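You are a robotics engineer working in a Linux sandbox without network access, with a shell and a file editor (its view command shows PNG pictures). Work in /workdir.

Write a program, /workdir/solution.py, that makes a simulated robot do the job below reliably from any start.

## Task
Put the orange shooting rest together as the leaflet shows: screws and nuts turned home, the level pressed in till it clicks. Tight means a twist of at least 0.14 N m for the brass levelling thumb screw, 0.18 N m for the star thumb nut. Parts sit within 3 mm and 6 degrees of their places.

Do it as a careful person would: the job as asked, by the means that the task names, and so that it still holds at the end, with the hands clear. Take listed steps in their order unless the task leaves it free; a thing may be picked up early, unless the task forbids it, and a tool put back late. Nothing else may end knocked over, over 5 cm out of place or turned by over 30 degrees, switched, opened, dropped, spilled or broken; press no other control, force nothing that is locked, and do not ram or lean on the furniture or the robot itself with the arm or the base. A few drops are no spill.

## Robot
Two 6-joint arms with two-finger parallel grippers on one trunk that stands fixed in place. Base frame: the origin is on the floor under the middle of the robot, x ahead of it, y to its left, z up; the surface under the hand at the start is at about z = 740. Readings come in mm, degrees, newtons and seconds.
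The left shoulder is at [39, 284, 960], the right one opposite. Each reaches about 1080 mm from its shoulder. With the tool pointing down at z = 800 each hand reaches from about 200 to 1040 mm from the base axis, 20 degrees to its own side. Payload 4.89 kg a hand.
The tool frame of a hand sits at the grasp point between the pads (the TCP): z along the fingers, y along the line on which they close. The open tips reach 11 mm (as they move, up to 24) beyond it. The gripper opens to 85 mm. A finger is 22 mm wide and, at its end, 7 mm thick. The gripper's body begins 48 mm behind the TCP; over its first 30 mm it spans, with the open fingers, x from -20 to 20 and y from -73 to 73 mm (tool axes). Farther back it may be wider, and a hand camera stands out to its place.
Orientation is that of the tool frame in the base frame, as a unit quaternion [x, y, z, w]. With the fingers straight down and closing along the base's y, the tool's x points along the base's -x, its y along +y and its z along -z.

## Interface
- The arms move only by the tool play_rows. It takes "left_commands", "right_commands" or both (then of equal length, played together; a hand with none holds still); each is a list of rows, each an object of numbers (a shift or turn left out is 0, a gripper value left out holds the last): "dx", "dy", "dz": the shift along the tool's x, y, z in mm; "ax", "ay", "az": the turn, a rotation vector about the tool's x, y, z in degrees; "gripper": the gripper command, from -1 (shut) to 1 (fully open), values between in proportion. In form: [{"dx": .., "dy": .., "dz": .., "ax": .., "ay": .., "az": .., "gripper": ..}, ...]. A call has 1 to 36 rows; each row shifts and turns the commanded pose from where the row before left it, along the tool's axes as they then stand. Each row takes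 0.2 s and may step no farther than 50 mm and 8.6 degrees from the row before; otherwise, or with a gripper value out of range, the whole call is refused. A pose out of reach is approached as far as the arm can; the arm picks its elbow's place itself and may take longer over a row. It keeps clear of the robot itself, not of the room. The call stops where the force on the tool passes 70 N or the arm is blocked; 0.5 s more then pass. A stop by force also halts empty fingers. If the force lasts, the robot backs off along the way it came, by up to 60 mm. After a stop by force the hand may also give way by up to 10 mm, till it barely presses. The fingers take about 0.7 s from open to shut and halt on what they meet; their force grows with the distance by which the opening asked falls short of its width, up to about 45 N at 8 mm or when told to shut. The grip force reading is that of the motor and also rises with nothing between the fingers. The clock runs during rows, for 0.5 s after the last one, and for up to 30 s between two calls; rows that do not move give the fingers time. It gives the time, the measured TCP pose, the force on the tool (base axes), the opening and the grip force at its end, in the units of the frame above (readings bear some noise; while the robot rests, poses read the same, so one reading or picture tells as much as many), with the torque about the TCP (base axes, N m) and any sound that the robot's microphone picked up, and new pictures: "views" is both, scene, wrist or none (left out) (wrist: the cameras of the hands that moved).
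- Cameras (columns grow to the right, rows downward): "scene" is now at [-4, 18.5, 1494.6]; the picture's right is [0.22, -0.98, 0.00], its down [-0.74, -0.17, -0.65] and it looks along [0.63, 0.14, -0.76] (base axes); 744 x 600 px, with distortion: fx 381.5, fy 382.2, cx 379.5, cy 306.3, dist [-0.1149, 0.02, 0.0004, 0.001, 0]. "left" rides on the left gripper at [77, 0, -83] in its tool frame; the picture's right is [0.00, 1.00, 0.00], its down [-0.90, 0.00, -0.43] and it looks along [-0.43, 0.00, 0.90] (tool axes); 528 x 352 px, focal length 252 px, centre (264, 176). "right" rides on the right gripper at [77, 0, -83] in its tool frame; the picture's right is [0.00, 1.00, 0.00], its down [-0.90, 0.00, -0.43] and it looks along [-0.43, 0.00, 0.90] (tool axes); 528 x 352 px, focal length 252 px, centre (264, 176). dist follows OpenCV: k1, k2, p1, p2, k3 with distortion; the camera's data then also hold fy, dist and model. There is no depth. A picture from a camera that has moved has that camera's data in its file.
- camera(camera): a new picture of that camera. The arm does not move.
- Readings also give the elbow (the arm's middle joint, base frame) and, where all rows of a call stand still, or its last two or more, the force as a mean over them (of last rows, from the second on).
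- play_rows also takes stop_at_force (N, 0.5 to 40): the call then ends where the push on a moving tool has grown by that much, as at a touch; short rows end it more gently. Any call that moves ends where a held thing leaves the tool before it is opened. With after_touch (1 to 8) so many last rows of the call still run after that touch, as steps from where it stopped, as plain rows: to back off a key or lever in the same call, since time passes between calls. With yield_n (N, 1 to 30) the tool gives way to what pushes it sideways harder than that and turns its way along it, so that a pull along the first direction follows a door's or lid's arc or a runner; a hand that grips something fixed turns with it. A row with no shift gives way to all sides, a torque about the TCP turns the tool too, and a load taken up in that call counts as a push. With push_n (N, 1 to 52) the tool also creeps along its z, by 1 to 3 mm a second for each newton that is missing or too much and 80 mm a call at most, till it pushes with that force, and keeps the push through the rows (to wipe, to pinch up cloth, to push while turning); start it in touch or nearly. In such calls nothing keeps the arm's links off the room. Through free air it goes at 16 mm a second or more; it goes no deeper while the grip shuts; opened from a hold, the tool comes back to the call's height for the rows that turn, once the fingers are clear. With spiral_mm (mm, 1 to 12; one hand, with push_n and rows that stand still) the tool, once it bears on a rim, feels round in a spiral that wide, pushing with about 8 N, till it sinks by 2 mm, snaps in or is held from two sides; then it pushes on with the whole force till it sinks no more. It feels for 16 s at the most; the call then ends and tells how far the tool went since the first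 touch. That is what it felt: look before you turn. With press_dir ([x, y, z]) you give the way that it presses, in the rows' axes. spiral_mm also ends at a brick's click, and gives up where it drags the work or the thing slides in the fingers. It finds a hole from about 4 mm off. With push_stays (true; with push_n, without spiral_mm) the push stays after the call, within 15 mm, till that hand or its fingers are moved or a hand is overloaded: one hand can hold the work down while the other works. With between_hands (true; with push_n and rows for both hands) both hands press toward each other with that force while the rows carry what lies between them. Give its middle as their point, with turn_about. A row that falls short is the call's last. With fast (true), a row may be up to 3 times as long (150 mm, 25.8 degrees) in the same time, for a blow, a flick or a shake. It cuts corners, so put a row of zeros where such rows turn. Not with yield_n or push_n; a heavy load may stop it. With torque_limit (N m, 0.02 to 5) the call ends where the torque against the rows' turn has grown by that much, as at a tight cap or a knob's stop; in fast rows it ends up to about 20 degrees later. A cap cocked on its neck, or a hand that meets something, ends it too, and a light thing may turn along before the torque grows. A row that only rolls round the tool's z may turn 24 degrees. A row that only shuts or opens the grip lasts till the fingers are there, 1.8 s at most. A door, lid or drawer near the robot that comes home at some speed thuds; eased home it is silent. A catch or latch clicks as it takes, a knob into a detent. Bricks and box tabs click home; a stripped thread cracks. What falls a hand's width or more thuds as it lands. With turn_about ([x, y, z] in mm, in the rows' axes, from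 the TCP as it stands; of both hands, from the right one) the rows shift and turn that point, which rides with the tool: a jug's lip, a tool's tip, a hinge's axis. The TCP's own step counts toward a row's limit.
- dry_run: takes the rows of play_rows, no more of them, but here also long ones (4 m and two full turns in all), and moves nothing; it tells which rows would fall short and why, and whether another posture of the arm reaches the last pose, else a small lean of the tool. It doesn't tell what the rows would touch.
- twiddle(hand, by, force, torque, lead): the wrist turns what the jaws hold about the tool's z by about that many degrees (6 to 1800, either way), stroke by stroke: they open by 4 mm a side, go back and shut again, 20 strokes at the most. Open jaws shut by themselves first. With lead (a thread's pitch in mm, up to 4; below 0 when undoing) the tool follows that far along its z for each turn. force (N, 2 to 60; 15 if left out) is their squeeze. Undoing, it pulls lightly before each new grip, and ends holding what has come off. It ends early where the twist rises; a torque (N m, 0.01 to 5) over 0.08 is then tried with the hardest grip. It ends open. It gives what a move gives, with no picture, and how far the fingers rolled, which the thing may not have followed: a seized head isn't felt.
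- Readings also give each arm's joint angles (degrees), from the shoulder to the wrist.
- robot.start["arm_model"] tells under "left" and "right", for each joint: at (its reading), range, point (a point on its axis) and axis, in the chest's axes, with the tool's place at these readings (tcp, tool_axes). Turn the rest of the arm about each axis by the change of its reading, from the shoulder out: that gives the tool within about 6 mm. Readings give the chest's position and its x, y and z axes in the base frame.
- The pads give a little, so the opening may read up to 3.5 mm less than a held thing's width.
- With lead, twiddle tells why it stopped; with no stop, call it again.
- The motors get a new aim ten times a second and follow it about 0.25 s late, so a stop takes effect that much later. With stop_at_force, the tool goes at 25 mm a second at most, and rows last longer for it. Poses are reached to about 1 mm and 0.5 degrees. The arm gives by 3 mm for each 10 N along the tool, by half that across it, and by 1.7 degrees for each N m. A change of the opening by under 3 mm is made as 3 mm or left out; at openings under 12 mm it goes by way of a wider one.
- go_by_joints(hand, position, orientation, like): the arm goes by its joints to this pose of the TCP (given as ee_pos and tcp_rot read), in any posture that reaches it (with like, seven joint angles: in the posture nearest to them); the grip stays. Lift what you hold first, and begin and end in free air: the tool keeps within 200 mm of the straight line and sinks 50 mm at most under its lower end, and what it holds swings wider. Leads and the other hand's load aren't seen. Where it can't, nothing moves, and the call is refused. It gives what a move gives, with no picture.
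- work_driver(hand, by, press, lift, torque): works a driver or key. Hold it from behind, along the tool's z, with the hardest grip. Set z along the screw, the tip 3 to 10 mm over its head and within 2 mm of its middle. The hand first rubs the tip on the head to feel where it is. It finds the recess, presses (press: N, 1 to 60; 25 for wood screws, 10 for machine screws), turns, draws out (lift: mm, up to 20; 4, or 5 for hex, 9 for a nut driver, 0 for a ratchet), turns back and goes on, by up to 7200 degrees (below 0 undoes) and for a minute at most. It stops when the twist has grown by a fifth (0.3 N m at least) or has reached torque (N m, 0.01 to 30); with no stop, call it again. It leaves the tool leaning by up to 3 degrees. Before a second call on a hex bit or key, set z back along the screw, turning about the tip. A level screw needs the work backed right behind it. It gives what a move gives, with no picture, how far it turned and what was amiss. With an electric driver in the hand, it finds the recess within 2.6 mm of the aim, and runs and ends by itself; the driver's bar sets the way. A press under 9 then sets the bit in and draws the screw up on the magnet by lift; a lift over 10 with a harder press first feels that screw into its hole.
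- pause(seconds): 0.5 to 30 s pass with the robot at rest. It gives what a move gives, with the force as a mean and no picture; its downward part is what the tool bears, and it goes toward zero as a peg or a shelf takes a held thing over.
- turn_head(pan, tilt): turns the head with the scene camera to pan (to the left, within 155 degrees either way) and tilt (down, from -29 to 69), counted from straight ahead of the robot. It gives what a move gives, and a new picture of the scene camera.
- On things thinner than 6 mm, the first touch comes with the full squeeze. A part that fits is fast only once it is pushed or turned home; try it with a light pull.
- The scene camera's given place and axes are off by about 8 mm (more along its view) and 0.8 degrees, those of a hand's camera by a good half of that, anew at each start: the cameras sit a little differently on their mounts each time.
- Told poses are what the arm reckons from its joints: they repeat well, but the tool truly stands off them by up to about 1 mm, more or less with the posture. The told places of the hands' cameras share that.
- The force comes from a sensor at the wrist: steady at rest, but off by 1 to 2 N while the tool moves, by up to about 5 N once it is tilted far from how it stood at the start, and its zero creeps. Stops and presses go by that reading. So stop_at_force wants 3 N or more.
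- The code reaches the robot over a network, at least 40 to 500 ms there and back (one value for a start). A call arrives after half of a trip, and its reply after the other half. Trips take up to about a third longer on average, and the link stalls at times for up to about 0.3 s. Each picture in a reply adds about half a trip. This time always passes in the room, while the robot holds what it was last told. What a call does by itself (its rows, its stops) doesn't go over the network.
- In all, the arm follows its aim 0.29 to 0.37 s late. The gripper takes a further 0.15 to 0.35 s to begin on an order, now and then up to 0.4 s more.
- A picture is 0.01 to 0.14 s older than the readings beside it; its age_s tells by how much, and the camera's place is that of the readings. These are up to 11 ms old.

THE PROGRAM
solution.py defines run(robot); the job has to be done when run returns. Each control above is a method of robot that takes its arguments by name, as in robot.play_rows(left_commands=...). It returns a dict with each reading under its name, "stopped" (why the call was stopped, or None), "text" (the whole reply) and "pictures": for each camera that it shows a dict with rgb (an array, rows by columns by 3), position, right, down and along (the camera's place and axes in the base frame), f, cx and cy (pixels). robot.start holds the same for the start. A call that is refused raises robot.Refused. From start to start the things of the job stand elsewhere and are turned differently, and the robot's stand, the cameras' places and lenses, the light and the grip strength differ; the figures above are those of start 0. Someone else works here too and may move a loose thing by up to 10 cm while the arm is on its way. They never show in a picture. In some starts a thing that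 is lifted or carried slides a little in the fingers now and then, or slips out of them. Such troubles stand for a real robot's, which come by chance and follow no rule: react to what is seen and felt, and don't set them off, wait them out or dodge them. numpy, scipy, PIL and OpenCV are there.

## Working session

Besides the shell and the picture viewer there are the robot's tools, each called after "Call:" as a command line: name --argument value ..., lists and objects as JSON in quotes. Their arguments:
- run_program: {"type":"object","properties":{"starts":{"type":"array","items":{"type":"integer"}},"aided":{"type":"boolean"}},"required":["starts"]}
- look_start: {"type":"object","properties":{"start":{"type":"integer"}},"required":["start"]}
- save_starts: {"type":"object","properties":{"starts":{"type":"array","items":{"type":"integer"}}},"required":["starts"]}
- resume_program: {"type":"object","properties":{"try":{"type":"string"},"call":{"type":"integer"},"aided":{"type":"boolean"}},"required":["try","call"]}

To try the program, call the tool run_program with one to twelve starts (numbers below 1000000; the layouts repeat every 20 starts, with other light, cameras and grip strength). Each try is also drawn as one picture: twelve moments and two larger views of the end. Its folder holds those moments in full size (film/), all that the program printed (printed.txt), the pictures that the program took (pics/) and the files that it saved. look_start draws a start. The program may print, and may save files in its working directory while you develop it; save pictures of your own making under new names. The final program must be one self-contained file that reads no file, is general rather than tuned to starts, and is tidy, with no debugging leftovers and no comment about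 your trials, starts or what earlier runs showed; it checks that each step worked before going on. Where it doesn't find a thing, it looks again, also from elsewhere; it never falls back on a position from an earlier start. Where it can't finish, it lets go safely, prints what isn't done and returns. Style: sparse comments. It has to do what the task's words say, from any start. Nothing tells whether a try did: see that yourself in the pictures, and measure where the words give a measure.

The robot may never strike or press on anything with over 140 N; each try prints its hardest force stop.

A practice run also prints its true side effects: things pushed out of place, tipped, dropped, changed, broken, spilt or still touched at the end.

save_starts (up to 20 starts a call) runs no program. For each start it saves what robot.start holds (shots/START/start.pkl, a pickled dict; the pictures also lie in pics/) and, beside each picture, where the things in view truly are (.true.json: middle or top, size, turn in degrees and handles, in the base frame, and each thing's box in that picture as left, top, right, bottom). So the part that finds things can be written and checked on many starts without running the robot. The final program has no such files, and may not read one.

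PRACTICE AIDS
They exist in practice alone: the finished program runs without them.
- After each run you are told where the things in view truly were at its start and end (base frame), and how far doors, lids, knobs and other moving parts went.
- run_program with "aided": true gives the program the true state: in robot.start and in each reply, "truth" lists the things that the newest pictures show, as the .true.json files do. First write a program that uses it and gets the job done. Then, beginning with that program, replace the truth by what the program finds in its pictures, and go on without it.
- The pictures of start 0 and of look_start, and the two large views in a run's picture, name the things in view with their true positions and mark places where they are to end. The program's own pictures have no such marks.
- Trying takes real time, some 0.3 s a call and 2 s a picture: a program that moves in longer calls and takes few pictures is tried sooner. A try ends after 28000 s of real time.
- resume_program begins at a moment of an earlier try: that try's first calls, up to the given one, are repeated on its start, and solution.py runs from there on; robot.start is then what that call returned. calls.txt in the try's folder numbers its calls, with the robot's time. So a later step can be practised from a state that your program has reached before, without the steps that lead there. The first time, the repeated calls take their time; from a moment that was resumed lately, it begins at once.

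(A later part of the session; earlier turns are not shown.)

Call:
run_program --starts '[0,4,7,17]' --aided true

```text
start 0: the program ran to its end; ended at 203 s after 107 calls; force stops 0; side effects: none; picture: runs/008_start0/film.png
truly, at the start (base frame, mm): brass thrust ring middle [630.0, 335.0, 764.0], turned -90.0 degrees; height wheel middle [640.0, 455.0, 767.0], turned -90.0 degrees; square column middle [744.0, 309.0, 803.0], turned 143.0 degrees; black bag cradle middle [734.0, -224.0, 779.0], turned 10.0 degrees; red tipped stop pin middle [760.0, 465.0, 798.0], turned -90.0 degrees; steel side jaw middle [464.0, -57.0, 759.0], turned -30.0 degrees; white nylon washer middle [595.0, -265.0, 765.0], turned -90.0 degrees; steel side jaw middle [477.0, -159.0, 762.0], turned -18.0 degrees; white nylon washer middle [540.0, -265.0, 765.0], turned -90.0 degrees; leather sand bag middle [725.0, -60.0, 780.0], turned 0.0 degrees; brass levelling thumb screw middle [459.0, 470.0, 751.0], turned 143.0 degrees; brass levelling thumb screw middle [455.0, 525.0, 751.0], turned -21.0 degrees; brass levelling thumb screw middle [438.0, 156.0, 755.0], turned -124.0 degrees; round spirit level middle [480.0, 225.0, 749.0], turned 88.0 degrees; star thumb nut middle [470.0, 352.0, 756.0], turned -28.0 degrees; star thumb nut middle [478.0, 3.0, 756.0], turned 58.0 degrees
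truly, at the end (base frame, mm): brass thrust ring middle [630.0, 335.0, 764.0], turned -90.0 degrees; height wheel middle [640.0, 455.0, 767.0], turned -90.0 degrees; square column middle [744.0, 309.0, 803.0], turned 143.0 degrees; black bag cradle middle [734.0, -224.0, 779.0], turned 10.0 degrees; red tipped stop pin middle [760.0, 465.0, 798.0], turned -90.0 degrees; steel side jaw middle [464.0, -57.0, 759.0], turned -30.0 degrees; white nylon washer middle [595.0, -265.0, 765.0], turned -90.0 degrees; steel side jaw middle [408.0, -154.0, 754.0], turned -21.0 degrees; white nylon washer middle [540.0, -265.0, 765.0], turned -90.0 degrees; leather sand bag middle [725.0, -60.0, 780.0], turned 0.0 degrees; brass levelling thumb screw middle [459.0, 470.0, 751.0], turned 143.0 degrees; brass levelling thumb screw middle [455.0, 525.0, 751.0], turned -21.0 degrees; brass levelling thumb screw middle [438.0, 156.0, 755.0], turned -124.0 degrees; round spirit level middle [480.0, 225.0, 749.0], turned 88.0 degrees; star thumb nut middle [470.0, 352.0, 756.0], turned -28.0 degrees; star thumb nut middle [478.0, 3.0, 756.0], turned 58.0 degrees

start 4: the program ran to its end; ended at 158 s after 107 calls; force stops 0; side effects: none; picture: runs/008_start4/film.png
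truly, at the start (base frame, mm): brass thrust ring middle [780.0, 185.0, 764.0], turned -90.0 degrees; height wheel middle [790.0, 305.0, 767.0], turned -90.0 degrees; square column middle [900.0, 190.0, 803.0], turned -90.0 degrees; black bag cradle middle [944.0, -398.0, 781.0], turned -58.0 degrees; red tipped stop pin middle [910.0, 315.0, 798.0], turned -90.0 degrees; steel side jaw middle [610.0, -33.0, 754.0], turned 93.0 degrees; white nylon washer middle [745.0, -415.0, 765.0], turned -90.0 degrees; steel side jaw middle [677.0, -481.0, 762.0], turned -157.0 degrees; white nylon washer middle [690.0, -415.0, 765.0], turned -90.0 degrees; leather sand bag middle [869.0, -235.0, 780.0], turned 21.0 degrees; brass levelling thumb screw middle [649.0, 351.0, 767.0], turned 86.0 degrees; brass levelling thumb screw middle [610.0, 252.0, 751.0], turned 95.0 degrees; brass levelling thumb screw middle [662.0, 130.0, 767.0], turned 77.0 degrees; round spirit level middle [592.0, 185.0, 749.0], turned -99.0 degrees; star thumb nut middle [697.0, -187.0, 768.0], turned 73.0 degrees; star thumb nut middle [585.0, 129.0, 756.0], turned -161.0 degrees
truly, at the end (base frame, mm): brass thrust ring middle [780.0, 185.0, 764.0], turned -90.0 degrees; height wheel middle [790.0, 305.0, 767.0], turned -90.0 degrees; square column middle [900.0, 190.0, 803.0], turned -90.0 degrees; black bag cradle middle [944.0, -398.0, 781.0], turned -58.0 degrees; red tipped stop pin middle [910.0, 315.0, 798.0], turned -90.0 degrees; steel side jaw middle [610.0, -33.0, 754.0], turned 93.0 degrees; steel side jaw middle [677.0, -481.0, 762.0], turned -157.0 degrees; white nylon washer middle [690.0, -415.0, 765.0], turned -90.0 degrees; leather sand bag middle [869.0, -235.0, 780.0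], turned 21.0 degrees; brass levelling thumb screw middle [649.0, 351.0, 767.0], turned 86.0 degrees; brass levelling thumb screw middle [610.0, 252.0, 751.0], turned 95.0 degrees; brass levelling thumb screw middle [662.0, 130.0, 767.0], turned 77.0 degrees; round spirit level middle [592.0, 185.0, 749.0], turned -99.0 degrees; star thumb nut middle [697.0, -187.0, 768.0], turned 73.0 degrees; star thumb nut middle [585.0, 129.0, 756.0], turned -161.0 degrees; patch tin middle [715.0, 590.0, 767.0], turned -90.0 degrees

start 7: the program ran to its end; ended at 168 s after 107 calls; force stops 0; side effects: none; picture: runs/008_start7/film.png
truly, at the start (base frame, mm): brass thrust ring middle [730.0, 235.0, 764.0], turned -90.0 degrees; height wheel middle [740.0, 355.0, 767.0], turned -90.0 degrees; square column middle [830.0, 182.0, 799.0], turned 1.0 degrees; black bag cradle middle [824.0, -305.0, 775.0], turned -129.0 degrees; red tipped stop pin middle [860.0, 365.0, 798.0], turned -90.0 degrees; steel side jaw middle [656.0, -155.0, 766.0], turned 106.0 degrees; white nylon washer middle [695.0, -365.0, 765.0], turned -90.0 degrees; steel side jaw middle [581.0, -250.0, 762.0], turned 64.0 degrees; white nylon washer middle [640.0, -365.0, 765.0], turned -90.0 degrees; leather sand bag middle [793.0, -158.0, 780.0], turned -3.0 degrees; brass levelling thumb screw middle [560.0, 355.0, 751.0], turned 27.0 degrees; brass levelling thumb screw middle [539.0, 416.0, 751.0], turned -47.0 degrees; brass levelling thumb screw middle [595.0, -53.0, 767.0], turned -161.0 degrees; round spirit level middle [538.0, -25.0, 749.0], turned -35.0 degrees; star thumb nut middle [541.0, 92.0, 756.0], turned 142.0 degrees; star thumb nut middle [538.0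, 168.0, 756.0], turned 21.0 degrees
truly, at the end (base frame, mm): brass thrust ring middle [730.0, 235.0, 764.0], turned -90.0 degrees; height wheel middle [740.0, 355.0, 767.0], turned -90.0 degrees; square column middle [830.0, 182.0, 799.0], turned 1.0 degrees; black bag cradle middle [824.0, -305.0, 775.0], turned -129.0 degrees; red tipped stop pin middle [860.0, 365.0, 798.0], turned -90.0 degrees; steel side jaw middle [656.0, -155.0, 766.0], turned 106.0 degrees; white nylon washer middle [695.0, -365.0, 765.0], turned -90.0 degrees; steel side jaw middle [581.0, -250.0, 762.0], turned 64.0 degrees; white nylon washer middle [640.0, -365.0, 765.0], turned -90.0 degrees; leather sand bag middle [793.0, -158.0, 780.0], turned -3.0 degrees; brass levelling thumb screw middle [560.0, 355.0, 751.0], turned 27.0 degrees; brass levelling thumb screw middle [539.0, 416.0, 751.0], turned -47.0 degrees; brass levelling thumb screw middle [595.0, -53.0, 767.0], turned -161.0 degrees; round spirit level middle [538.0, -25.0, 749.0], turned -35.0 degrees; star thumb nut middle [541.0, 92.0, 756.0], turned 142.0 degrees; star thumb nut middle [538.0, 168.0, 756.0], turned 21.0 degrees

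start 17: the program ran to its end; ended at 192 s after 137 calls; force stops 0; side effects: none; picture: runs/008_start17/film.png
truly, at the start (base frame, mm): brass thrust ring middle [730.0, 285.0, 764.0], turned -90.0 degrees; height wheel middle [740.0, 405.0, 767.0], turned -90.0 degrees; square column middle [797.0, 287.0, 799.0], turned 162.0 degrees; black bag cradle middle [845.0, -277.0, 781.0], turned 177.0 degrees; red tipped stop pin middle [860.0, 415.0, 798.0], turned -90.0 degrees; steel side jaw middle [698.0, -372.0, 763.0], turned 48.0 degrees; white nylon washer middle [695.0, -315.0, 765.0], turned -90.0 degrees; steel side jaw middle [580.0, -337.0, 762.0], turned 121.0 degrees; white nylon washer middle [640.0, -315.0, 765.0], turned -90.0 degrees; leather sand bag middle [776.0, -113.0, 780.0], turned 178.0 degrees; brass levelling thumb screw middle [649.0, 349.0, 779.0], turned -178.0 degrees; brass levelling thumb screw middle [608.0, 283.0, 767.0], turned -116.0 degrees; brass levelling thumb screw middle [597.0, 134.0, 756.0], turned -151.0 degrees; round spirit level middle [537.0, 199.0, 749.0], turned -46.0 degrees; star thumb nut middle [526.0, 43.0, 756.0], turned 83.0 degrees; star thumb nut middle [585.0, 209.0, 756.0], turned 113.0 degrees
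truly, at the end (base frame, mm): brass thrust ring middle [730.0, 285.0, 764.0], turned -90.0 degrees; height wheel middle [740.0, 405.0, 767.0], turned -90.0 degrees; square column middle [797.0, 287.0, 799.0], turned 162.0 degrees; black bag cradle middle [845.0, -277.0, 781.0], turned 177.0 degrees; red tipped stop pin middle [860.0, 415.0, 798.0], turned -90.0 degrees; steel side jaw middle [693.0, -400.0, 754.0], turned 49.0 degrees; white nylon washer middle [695.0, -315.0, 765.0], turned -90.0 degrees; steel side jaw middle [580.0, -337.0, 762.0], turned 121.0 degrees; white nylon washer middle [640.0, -315.0, 765.0], turned -90.0 degrees; leather sand bag middle [776.0, -113.0, 780.0], turned 178.0 degrees; brass levelling thumb screw middle [649.0, 349.0, 779.0], turned -178.0 degrees; brass levelling thumb screw middle [608.0, 283.0, 767.0], turned -172.0 degrees; brass levelling thumb screw middle [597.0, 134.0, 756.0], turned -151.0 degrees; round spirit level middle [537.0, 199.0, 749.0], turned -46.0 degrees; star thumb nut middle [526.0, 43.0, 756.0], turned 83.0 degrees; star thumb nut middle [585.0, 209.0, 756.0], turned 113.0 degrees
```

```bash
cd /workdir; ls runs; cat runs/*_start4/log.txt | cut -c1-200; grep -v "^left\|^right" runs/*_start{0,7,17}/log.txt | cut -c1-300
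```

```text
002_start1
003_start1
004_start1
005_start1
006_start3
007_start1
008_start0
008_start17
008_start4
008_start7
left cal (-15, 0, 35) 25.0 0.0
left cal (-15, 0, 35) 40.0 -60.0
left cal (-15, 0, 35) 25.0 -140.0
left cal (-15, 0, 35) 40.0 40.0
left cal (-15, 0, 35) 10.0 100.0
left survey (-200, 110, 0) 10.0 0.0
left survey (-200, 350, 0) 10.0 20.0
left survey (20, 340, 0) 10.0 -20.0
left survey (0, 140, 0) 25.0 -40.0
right cal (-15, 0, 35) 25.0 0.0
right cal (-15, 0, 35) 40.0 60.0
right cal (-15, 0, 35) 25.0 140.0
right cal (-15, 0, 35) 40.0 -40.0
right cal (-15, 0, 35) 10.0 -100.0
right survey (-200, -110, 0) 10.0 0.0
right survey (-200, -350, 0) 10.0 -20.0
right survey (20, -340, 0) 10.0 20.0
right survey (0, -140, 0) 10.0 40.0
```

```bash
cd /workdir && ls && wc -l src/*.py dev/*.py && cat src/a_geom.py
```

```text
dev
pics
runs
shots
solution.py
src
start0
  258 src/a_geom.py
  202 src/b_models.py
  174 src/d_arm.py
   48 dev/base.py
   16 dev/e1.py
   14 dev/e2.py
   22 dev/e3.py
   20 dev/e4.py
   31 dev/e5.py
   50 dev/e6.py
   17 dev/m1.py
   30 dev/m2.py
   52 dev/m3.py
   29 dev/m4.py
   50 dev/m5.py
   40 dev/m6.py
   89 dev/measure.py
   20 dev/mont.py
 1162 total
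"""Puts the shooting rest together, step by step as its leaflet shows.

Lengths are in mm, angles in degrees, poses are 4 x 4 matrices in the robot's base frame.
Parts are found by fitting solid models of them to pictures from the hand cameras.
"""
import functools
import itertools
import re

import cv2
import numpy as np
from numpy.lib.stride_tricks import sliding_window_view
from scipy import ndimage
from scipy.spatial.transform import Rotation

X, Y, Z = np.eye(3)


# ---------------------------------------------------------------- geometry

def norm(v):
    return np.linalg.norm(v, axis=-1)


def unit(v):
    v = np.asarray(v, float)
    return v / np.maximum(norm(v), 1e-9)[..., None]


def shift(x=0.0, y=0.0, z=0.0):
    T = np.eye(4)
    T[:3, 3] = x, y, z
    return T


def turn(axis, degrees=1.0):
    T = np.eye(4)
    T[:3, :3] = cv2.Rodrigues(np.radians(degrees) * np.asarray(axis, float))[0]
    return T


def inv(T):
    out = np.eye(4)
    out[:3, :3] = T[:3, :3].T
    out[:3, 3] = -T[:3, 3] @ T[:3, :3]
    return out


def apply(T, points):
    return np.asarray(points, float) @ T[:3, :3].T + T[:3, 3]


def placed(T, point):
    out = T.copy()
    out[:3, 3] = point
    return out


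def rotvec(T):
    return Rotation.from_matrix(T[:3, :3]).as_rotvec(degrees=True)


def angle(a, b):
    return np.degrees(np.arccos(np.clip(np.sum(unit(a) * unit(b), axis=-1), -1, 1)))


def swing(a, b):
    """The least rotation that takes direction a to direction b."""
    axis = np.cross(a, b)
    if norm(axis) < 1e-6:
        axis = np.cross(a, X if abs(unit(a)[0]) < 0.9 else Y)
    return turn(unit(axis), angle(a, b))


def circle(radius, x=0.0, y=0.0, sides=None):
    sides = sides or (16 if radius < 5.3 else 28)
    a = 2 * np.pi * np.arange(sides) / sides
    radius *= 2 / (1 + np.cos(np.pi / sides))
    return np.c_[x + radius * np.cos(a), y + radius * np.sin(a)]


def rectangle(x0, x1, y0, y1):
    return np.array([(x0, y0), (x1, y0), (x1, y1), (x0, y1)], float)


def level(outline, z):
    return np.c_[outline, np.full(len(outline), float(z))]


def spaced(a, b, step):
    n = int(norm(b - a) / step + 0.63) or 1
    return a + (b - a) * ((np.arange(n) + 0.5) / n)[:, None]


class Solid:
    """A convex piece between two outlines with matching corners."""

    def __init__(self, low, high, tone):
        self.low, self.high, self.tone = np.asarray(low, float), np.asarray(high, float), tone
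        self.corners = np.vstack([self.low, self.high])
        self.centre = self.corners.mean(0)
        self.radius = norm(self.corners - self.centre).max()
        self.least, self.most = self.corners.min(0), self.corners.max(0)
        next_low, next_high = np.roll(self.low, -1, 0), np.roll(self.high, -1, 0)
        sides = np.cross(next_high - self.low, self.high - next_low)
        caps = [np.cross(self.low, next_low).sum(0), np.cross(self.high, next_high).sum(0)]
        middles = np.vstack([(self.low + next_high) / 2, self.low.mean(0), self.high.mean(0)])
        normals = unit(np.vstack([sides, *caps]))
        self.normals = normals * np.sign(np.sum(normals * (middles - self.centre), 1))[:, None]
        self.offsets = np.sum(self.normals * middles, 1)

    def moved(self, T):
        return Solid(apply(T, self.low), apply(T, self.high), self.tone)

    def edges(self):
        n = len(self.low)
        for i in range(n):
            j = (i + 1) % n
            yield self.low[i], self.low[j], self.normals[i], self.normals[n]
            yield self.high[i], self.high[j], self.normals[i], self.normals[n + 1]
            yield self.low[j], self.high[j], self.normals[i], self.normals[j]

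    def skin(self, step):
        """Rows of point, normal and area, spread over the surface."""
        n, rows = len(self.low), []
        for i in range(n):
            j = (i + 1) % n
            a = spaced(self.low[i], self.low[j], step)
            b = self.high[i] + (self.high[j] - self.high[i]) * ((np.arange(len(a)) + 0.5) / len(a))[:, None]
            points = np.vstack([spaced(p, q, step) for p, q in zip(a, b)])
            area = norm(np.cross(self.high[j] - self.low[i], self.high[i] - self.low[j])) / 2
            rows.append(np.c_[points, np.tile([*self.normals[i], area / len(points)], (len(points), 1))])
        for outline, normal in ((self.low, self.normals[n]), (self.high, self.normals[n + 1])):
            u = unit(outline[1] - outline[0])
            v = np.cross(normal, u)
            us, vs = (outline - outline[0]) @ u, (outline - outline[0]) @ v
            grid = spaced(us.min() * u, us.max() * u, step)[:, None] + spaced(vs.min() * v, vs.max() * v, step)
            points = outline[0] + grid.reshape(-1, 3)
            area = np.ptp(us) * np.ptp(vs) / len(points)
            points = points[(points @ self.normals.T - self.offsets).max(1) < 0.01]
            rows.append(np.c_[points, np.tile([*normal, area], (len(points), 1))])
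        return np.vstack(rows)


def prism(outline, z0, z1, tone):
    return Solid(level(outline, z0), level(outline, z1), tone)


def box(x0, x1, y0, y1, z0, z1, tone):
    return prism(rectangle(x0, x1, y0, y1), z0, z1, tone)


def rod(radius, z0, z1, tone, x=0.0, y=0.0):
    return prism(circle(radius, x, y), z0, z1, tone)


def slab(outline, y0, y1, tone):
    """An outline in the x-z plane, drawn out along y."""
    return prism(np.asarray(outline, float), -y1, -y0, tone).moved(turn(X, 90))


class Mark:
    """The rim of a hole, or a patch of colour, on a face that looks up (or down)."""

    def __init__(self, outline, z, tone=None, up=1):
        self.points, self.normal, self.tone = level(outline, z), Z * up, tone

    def covers(self, points):
        sides = np.cross(np.roll(self.points, -1, 0) - self.points, Z)
        inside = (points @ sides.T - np.sum(sides * self.points, 1)).max(1) < 0
        return inside & (abs(points[:, 2] - self.points[0, 2]) < 0.05)


class Shape:
    """A union of solids, with samples of its edges and of its surface."""

    def __init__(self, solids, marks=(), step=2.5):
        self.solids, self.marks, self.step = solids, marks, step
        self.normals = np.vstack([s.normals for s in solids]).astype(np.float32)
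        self.offsets = np.concatenate([s.offsets for s in solids]).astype(np.float32)
        self.firsts = np.cumsum([0] + [len(s.offsets) for s in solids[:-1]])
        self.corners = np.vstack([s.corners for s in solids])
        self.centre = (self.corners.min(0) + self.corners.max(0)) / 2
        self.radius = norm(self.corners - self.centre).max()

    def distance(self, points):
        """Signed distance to the surface; it reads short beside corners."""
        beyond = self.normals @ points.T.astype(np.float32) - self.offsets[:, None]
        return np.min([part.max(0) for part in np.split(beyond, self.firsts[1:])], axis=0)

    def hides(self, points, eye):
        room = self.offsets[:, None] - 0.2 - self.normals @ points.T.astype(np.float32)
        rate = self.normals @ (eye - points).T.astype(np.float32)
        rate[abs(rate) < 1e-6] = 1e-6
        at = room / rate
        enter = np.maximum.reduceat(np.where(rate < 0, at, 0), self.firsts)
        leave = np.minimum.reduceat(np.where(rate > 0, at, 1), self.firsts)
        return (leave > np.maximum(enter, 0)).any(0)

    def edges(self):
        """Rows of point, tangent, the normals of both faces, length and sharpness."""
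        lines = [edge for s in self.solids for edge in s.edges()]
        count = len(lines)
        for m in self.marks:
            lines += [(a, b, m.normal, m.normal) for a, b in zip(m.points, np.roll(m.points, -1, 0))]
        rows = []
        for i, (a, b, n1, n2) in enumerate(lines):
            points = spaced(a, b, self.step)
            rest = [*unit(b - a), *n1, *n2, norm(b - a) / len(points), i >= count or n1 @ n2 < 0.82]
            rows.append(np.c_[points, np.tile(rest, (len(points), 1))])
        rows = np.vstack(rows)
        p, n1, n2 = rows[:, :3], rows[:, 6:9], rows[:, 9:12]
        past1, past2, outside = (self.distance(p + 0.3 * d) < 0 for d in (n1 - n2, n2 - n1, n1 + n2))
        crease = outside & (past1 ^ past2) & (self.distance(p) > -0.1)
        free = ~outside & ~past1 & ~past2
        return rows[crease | free | (norm(n1 - n2) < 1e-6) & ~outside]

    def skin(self):
        """Rows of point, normal and area, and the tone at each."""
        rows = [s.skin(self.step * 1.3) for s in self.solids]
        tones = np.concatenate([np.full(len(r), s.tone, object) for r, s in zip(rows, self.solids)])
        rows = np.vstack(rows)
        for m in self.marks:
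            tones[m.covers(rows[:, :3])] = m.tone
        keep = self.distance(rows[:, :3] + 0.3 * rows[:, 3:6]) > 0
        return rows[keep], tones[keep]

    def edges_from(self, eye):
        rows = self.edges
        ray = eye - rows[:, :3]
        front1, front2 = np.sum(ray * rows[:, 6:9], 1) > 0, np.sum(ray * rows[:, 9:12], 1) > 0
        rows = rows[(front1 ^ front2) | front1 & (rows[:, 13] > 0)]
        return rows[~self.hides(rows[:, :3], eye)]


def moved(solids, T):
    return [s.moved(T) for s in solids]


def clearance(points, solids, within):
    """Distance of each point from the solids, counted up to `within`."""
    flat = points.reshape(-1, 3).T
    out = np.full(flat.shape[1], float(within))
    least, most = flat.min(1) - within, flat.max(1) + within
    for s in solids:
        if (s.least < most).all() and (s.most > least).all():
            near = np.nonzero(flat[2] < s.most[2] + within)[0]
            for k in (0, 1):
                near = near[abs(flat[k, near] - (s.least[k] + s.most[k]) / 2) < (s.most[k] - s.least[k]) / 2 + within]
            out[near] = np.minimum(out[near], (s.normals @ flat[:, near] - s.offsets[:, None]).max(0))
    return out.reshape(points.shape[:-1])


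def carried(poses, points):
    """The points at each of the poses."""
    return points @ poses[:, :3, :3].transpose(0, 2, 1) + poses[:, None, :3, 3]
```

```bash
cd /workdir && cat src/b_models.py
```

```text
# ---------------------------------------------------------------- the hand

CAMERA = shift(77, 0, -83) @ turn(Y, -25.5) @ turn(Z, 90)
DOWN = turn(Y, 180)
OPEN = 85.0


def tip_reach(gap):
    """How far the finger tips reach beyond the TCP."""
    return np.sqrt(57.5 ** 2 - (gap / 2 - 5.7) ** 2) - 33


def link(a, b, half):
    along = unit(np.subtract(b, a)) * half
    across = np.array([-along[1], along[0]])
    return [a - 0.7 * along - across, b + 0.7 * along - across, b + 0.7 * along + across, a - 0.7 * along + across]


@functools.cache
def hand_model(gap):
    """The solids of the fingers and of the rest of the hand, in the tool frame."""
    tip, y = tip_reach(gap), gap / 2
    pivot = np.array([y + 7.5, tip - 44.5])
    knuckle = pivot + (18, -6.5)
    crank = np.arctan2(pivot[1] + 77.5, pivot[0] - 13.2) - 0.99
    elbow = np.array([30.6 + 31.7 * np.cos(crank), -83.5 + 31.7 * np.sin(crank)])

    def pair(outline, half):
        return [slab([(k * a, b) for a, b in outline], -half, half, 'black').moved(turn(Z, 90)) for k in (1, -1)]

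    fingers = pair(rectangle(y, y + 7.5, tip - 37.5, tip), 11)
    fingers += pair([(y + 7, tip - 3), (y + 12, tip - 3), (y + 14, tip - 20), (y + 14, tip - 40), (y + 7, tip - 40)], 8)
    body = pair(link(np.array([13.2, -77.5]), pivot, 6), 19.5) + pair(link(pivot, knuckle, 6), 13.5)
    body += pair(link(knuckle, elbow, 6), 13.5) + pair(link(np.array([30.6, -83.5]), elbow, 6), 9)
    body += [Solid(level(rectangle(-16, 16, -42, 42), -80), level(rectangle(-16, 16, -20, 20), -48), 'black'),
             box(-16, 16, -42, 42, -98, -80, 'black'), box(-55, -20, -17, 17, -122, -83, 'black'),
             box(-16, 16, -16, 16, -28, 0, 'black').moved(CAMERA), rod(39, -190, -96, 'black')]
    return fingers, body


@functools.cache
def hand_points(gap):
    """Surface samples of the hand, and the room that each one needs."""
    fingers, body = hand_model(gap)
    fine = np.vstack([Shape(fingers, step=5).skin[0][:, :3], Shape(fingers, step=4).edges[:, :3],
                      fingers[0].corners, fingers[1].corners])
    coarse = np.vstack([s.skin(14)[::1 if len(s.low) < 9 else 2, :3] for s in body] + [s.corners for s in body])
    return np.vstack([fine, coarse]), np.r_[np.zeros(len(fine)), np.full(len(coarse), 4.0)]


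# ---------------------------------------------------------------- the bench, in the frame of the tripod base

TABLE = -12.0
FEET = [(125 * np.cos(a), 125 * np.sin(a)) for a in np.radians([60, -60, 180])]
FOOT_TOP, LEVEL_X, LEVEL_TOP, HUB_TOP, POST_TOP = 26.0, -75.0, 43.0, 56.0, 72.0
RACK_HOLES, RACK_TOP = [(-145, 265), (-145, 327.5), (-145, 390)], 34.0

TRIPOD = Shape(
    [rod(29.8, 3, HUB_TOP, 'orange'), rod(16.7, HUB_TOP, POST_TOP, 'steel'), rod(11.4, 28, LEVEL_TOP, 'orange', LEVEL_X)]
    + [rod(15.8, 0, FOOT_TOP, 'orange', x, y) for x, y in FEET]
    + [slab([(20, 3), (117, 3), (117, 20.5), (20, 41.5)], -11.5, 11.5, 'orange').moved(turn(Z, a)) for a in (60, -60, 180)],
    [Mark(rectangle(-9.2, 9.2, -9.2, 9.2), POST_TOP), Mark(circle(5.3, LEVEL_X), LEVEL_TOP)]
    + [Mark(circle(4.3, x, y), FOOT_TOP) for x, y in FEET], step=3.5)
HOLDERS = Shape(
    [box(-159.8, -130.2, 245.2, 409.8, 0, RACK_TOP, 'wood'), box(-133.8, -116.2, 151.2, 168.8, 0, 12, 'wood'),
     box(57.2, 92.8, 202.2, 237.8, 0, 54, 'wood'), box(73.2, 96.8, 333.2, 356.8, 0, 23.5, 'wood')]
    + [box(-2.3, 45.3, y - 6, y + 6, 0, 35, 'wood') for y in (-260, -380)]
    + [rod(2.6, 0, 11, 'wood', -135, y) for y in (-70, 70)],
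    [Mark(circle(4.4, x, y), RACK_TOP) for x, y in RACK_HOLES]
    + [Mark(circle(5.4, -125, 160), 12), Mark(rectangle(65.3, 84.7, 210.3, 229.7), 54)], step=3.5)
POSTS = ([rod(21, 0, 10, 'wood', -45, 215), rod(16, 10, 15, 'wood', -45, 215),
          rod(21, 0, 8, 'wood', -35, 345), rod(16, 8, 14, 'wood', -35, 345)]
         + [rod(r, 0, top, 'wood', x, -385) for x in (-80, -135) for r, top in ((5.8, 12), (3, 17))])
BOARD = box(-178, 128, -428, 428, TABLE, 0, 'board')
TOP = box(-440, 370, -490, 1400, TABLE - 60, TABLE, 'wood')
SURROUNDINGS = [slab([(140, TABLE), (340, TABLE), (290, 260), (273, 260), (140, 0)], -217, 217, None),
                box(-180, 130, 438, 1400, TABLE, 2, None), box(-110, 130, 505, 1400, TABLE, 110, None),
                box(15, 55, 452, 505, TABLE, 135, None), box(70, 125, 480, 505, TABLE, 100, None),
                slab([(135, TABLE), (340, TABLE), (290, 260), (268, 260), (135, 0)], 580, 1400, None),
                box(385, 500, -2000, 2000, -750, 1500, None)]


# ---------------------------------------------------------------- the parts

def spins(count):
    return [turn(Z, 360 * k / count) for k in range(count)]


class Grip:
    """The tool's pose in a part's frame when the pads close on `width` at `point`.

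    They close along `across`; the fingers lean by `lean` from the part's -z and reach `depth` past the point.
    """

    def __init__(self, point, across, width, depth, lean, flip, cost):
        self.width, self.lean, self.cost, self.point = width, lean, cost, np.array(point, float)
        self.pose = (shift(*point) @ turn(Z, across - 90) @ DOWN @ turn(Y, lean)
                     @ shift(z=depth - tip_reach(width)) @ turn(Z, flip))


def grips(point, across, width, depth, leans=range(-165, 181, 15), cost=0.0):
    return [Grip(point, across, width, depth, lean, flip, cost) for lean in leans for flip in (0, 180)]


class Kind:
    """A sort of part: its shape, its symmetry, how it can lie and how it can be held."""

    def __init__(self, name, solids, marks, symmetry, rests, holds, wobble=0):
        self.name, self.symmetry, self.grips = name, np.array(symmetry), holds
        self.shape = Shape(solids, marks, step=2.0 if Shape(solids).radius < 40 else 3.0)
        self.rough = Shape(solids, marks, step=max(3.0, self.shape.radius / 9))
        self.round = len(symmetry) >= 24
        self.rests, self.wobble = rests, wobble


def make_kinds():
    upright, flipped, side = np.eye(4), turn(Y, 180), turn(Y, 90)
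    half = range(0, 181, 15)
    star = np.array([(r * np.cos(a), r * np.sin(a)) for k in range(5) for d, r in ((-7, 13.8), (0, 14.4), (7, 13.8))
                     for a in [np.radians(72 * k + d)]])
    spoke = moved([rod(4, 22, 38, 'steel'), rod(6.7, 38, 53.8, 'black')], shift(z=7) @ turn(Y, 90))
    ear = [(21.2, 34.5), (44.2, 34.5), (44.2, 50), (41, 54.5), (32, 54.5), (27, 51)]
    kinds = [
        Kind('screw', [rod(3.8, 0.5, 30, 'steel'), rod(7.6, 30, 35.7, 'brass'), rod(14.8, 35.7, 46.5, 'brass')], [],
             spins(24), [upright, turn(Y, 72), side, flipped], grips((0, 0, 41), 90, 30, 5.5, half)),
        Kind('level', [rod(5, 0, 8, 'black'), rod(10.9, 8, 19.2, 'black')], [Mark(circle(9.1), 19.2, 'green')],
             spins(24), [upright, side, turn(Y, 55), flipped], grips((0, 0, 13.5), 90, 22, 4, half)),
        Kind('ring', [rod(26.7, 0, 4, 'brass')], [Mark(circle(17.8), 4), Mark(circle(17.8), 0, up=-1)],
             spins(24), [upright], grips((0, 0, 2), 90, 54, 3.5, half[:4]) + grips((0, 0, 2), 90, 54, 1, half[:1], 1), 20),
        Kind('wheel', [rod(25.8, 0, 14, 'steel')] + [s for a in (-90, 30, 150) for s in moved(spoke, turn(Z, a))],
             [Mark(circle(17.8), 14), Mark(circle(17.8), 0, up=-1)], spins(1), [upright],
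             [g for a in (0, 120, 240) for g in grips(apply(turn(Z, a), (0, -5, 7)), a, 52, 4.5, range(-30, 31, 15))], 20),
        Kind('column', [box(-8.7, 8.7, -8.7, 8.7, 0, 93.7, 'steel'), rod(21.8, 50.5, 56.2, 'black')], [],
             spins(4), [upright, turn(Y, 77), turn(Y, 77) @ turn(Z, 45), turn(Y, 109), flipped],
             grips((0, 0, 80), 90, 17.6, 9, half) + grips((0, 0, 18), 90, 17.6, 7, half, 1)
             + grips((0, 0, 53), 90, 44, 6, half, 2)),
        Kind('cradle', [rod(17.7, 0, 30.3, 'black'), box(-28.4, 28.4, -85.6, 85.6, 30.3, 38, 'black'),
                        box(26.3, 28.4, -85.6, 85.6, 38, 41.6, 'black'), box(-28.4, -26.3, -85.6, 85.6, 38, 41.6, 'black'),
                        box(20, 75.4, -7.8, 7.8, 30.3, 34, 'black'), rod(7.7, 30.3, 55.8, 'black', 75.4)]
             + [rod(2.7, 38, 58, 'steel', 0, y) for y in (-68, 68)], [Mark(circle(4.3, 75.4), 55.8)],
             spins(1), [upright, flipped, turn(Y, -90)],
             [g for y, cost in ((23, 0), (-23, 0), (40, 1), (-40, 1)) for g in grips((0, y, 36), 0, 57, 8, cost=cost)], 30),
        Kind('jaw', [box(-17, 21.5, -24.8, 24.8, 0, 3.4, 'steel'), box(18.2, 21.5, -24.8, 24.8, 3.4, 27.8, 'steel')],
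             [Mark(circle(3.2), 3.4, 'hole'), Mark(circle(3.2), 0, 'hole', -1)],
             spins(1), [upright, side, turn(X, 90), turn(X, -90), turn(Y, -147)],
             grips((19.85, 0, 22), 0, 3.4, 5, range(-60, 61, 15)) + grips((19.85, 0, 18), 90, 50, 8, cost=1)
             + grips((-8, 0, 1.7), 90, 50, 3, cost=2), 32),
        Kind('washer', [rod(9.8, 0, 3, 'white')], [Mark(circle(3.5), 3), Mark(circle(3.5), 0, up=-1)],
             spins(24), [upright], grips((0, 0, 1.5), 90, 20, 3.5, half[:4]) + grips((0, 0, 1.5), 90, 20, 0.5, half[:1], 1), 20),
        Kind('nut', [rod(7.1, 0, 21, 'black'), prism(star, 21, 33, 'black')], [],
             spins(5), [upright, side, turn(Y, 72), flipped],
             grips((1.2, 0, 27), 0, 26.5, 3) + grips((0, 0, 27), 90, 27.5, 3, cost=1) + grips((0, 0, 10), 90, 14.4, 4, cost=2)),
        Kind('bag', [box(-44.2, 44.2, -24.4, 24.4, 0, 34.5, 'leather')]
             + [slab([(k * x, z) for x, z in ear], -24.4, 24.4, 'leather') for k in (1, -1)], [],
             spins(2), [upright, turn(X, 90), side, flipped],
             grips((0, 0, 22), 90, 50, 7), 12),
        Kind('pin', [rod(3.9, 0, 62, 'steel'), rod(5.9, 18, 20.5, 'steel'), rod(8.8, 62, 80.2, 'red'),
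                     Solid(level(circle(8.8), 80.2), level(circle(6), 83.3), 'red')], [],
             spins(24), [upright, turn(Y, 85), flipped], grips((0, 0, 72), 90, 18, 7, half)),
    ]
    return {k.name: k for k in kinds}


KINDS = make_kinds()


class Part:
    def __init__(self, name):
        self.kind, self.name = KINDS[name], name
        self.pose, self.solids, self.fitted = None, [], False

    def put(self, pose):
        self.pose = pose
        self.solids = [] if pose is None else moved(self.kind.shape.solids, pose)

    @property
    def centre(self):
        return apply(self.pose, self.kind.shape.centre)


class World:
    """Where the bench and the parts are believed to be."""

    def __init__(self):
        names = 'screw screw screw level ring wheel column cradle jaw jaw washer washer nut nut bag pin'
        self.parts = [Part(name) for name in names.split()]
        self.bench, self.fixed = None, []

    def set_bench(self, pose):
        self.bench = pose
        self.fixed = moved([TOP, BOARD] + TRIPOD.solids + HOLDERS.solids + POSTS + SURROUNDINGS, pose)

    def solids(self, without=()):
        return self.fixed + [s for p in self.parts if p not in without for s in p.solids]

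    def floor(self, points):
        """The height of the board or table under each point."""
        local = apply(inv(self.bench), points)
        on_board = (local[..., :2] > BOARD.least[:2]).all(-1) & (local[..., :2] < BOARD.most[:2]).all(-1)
        return self.bench[2, 3] + np.where(on_board, 0, TABLE)
```

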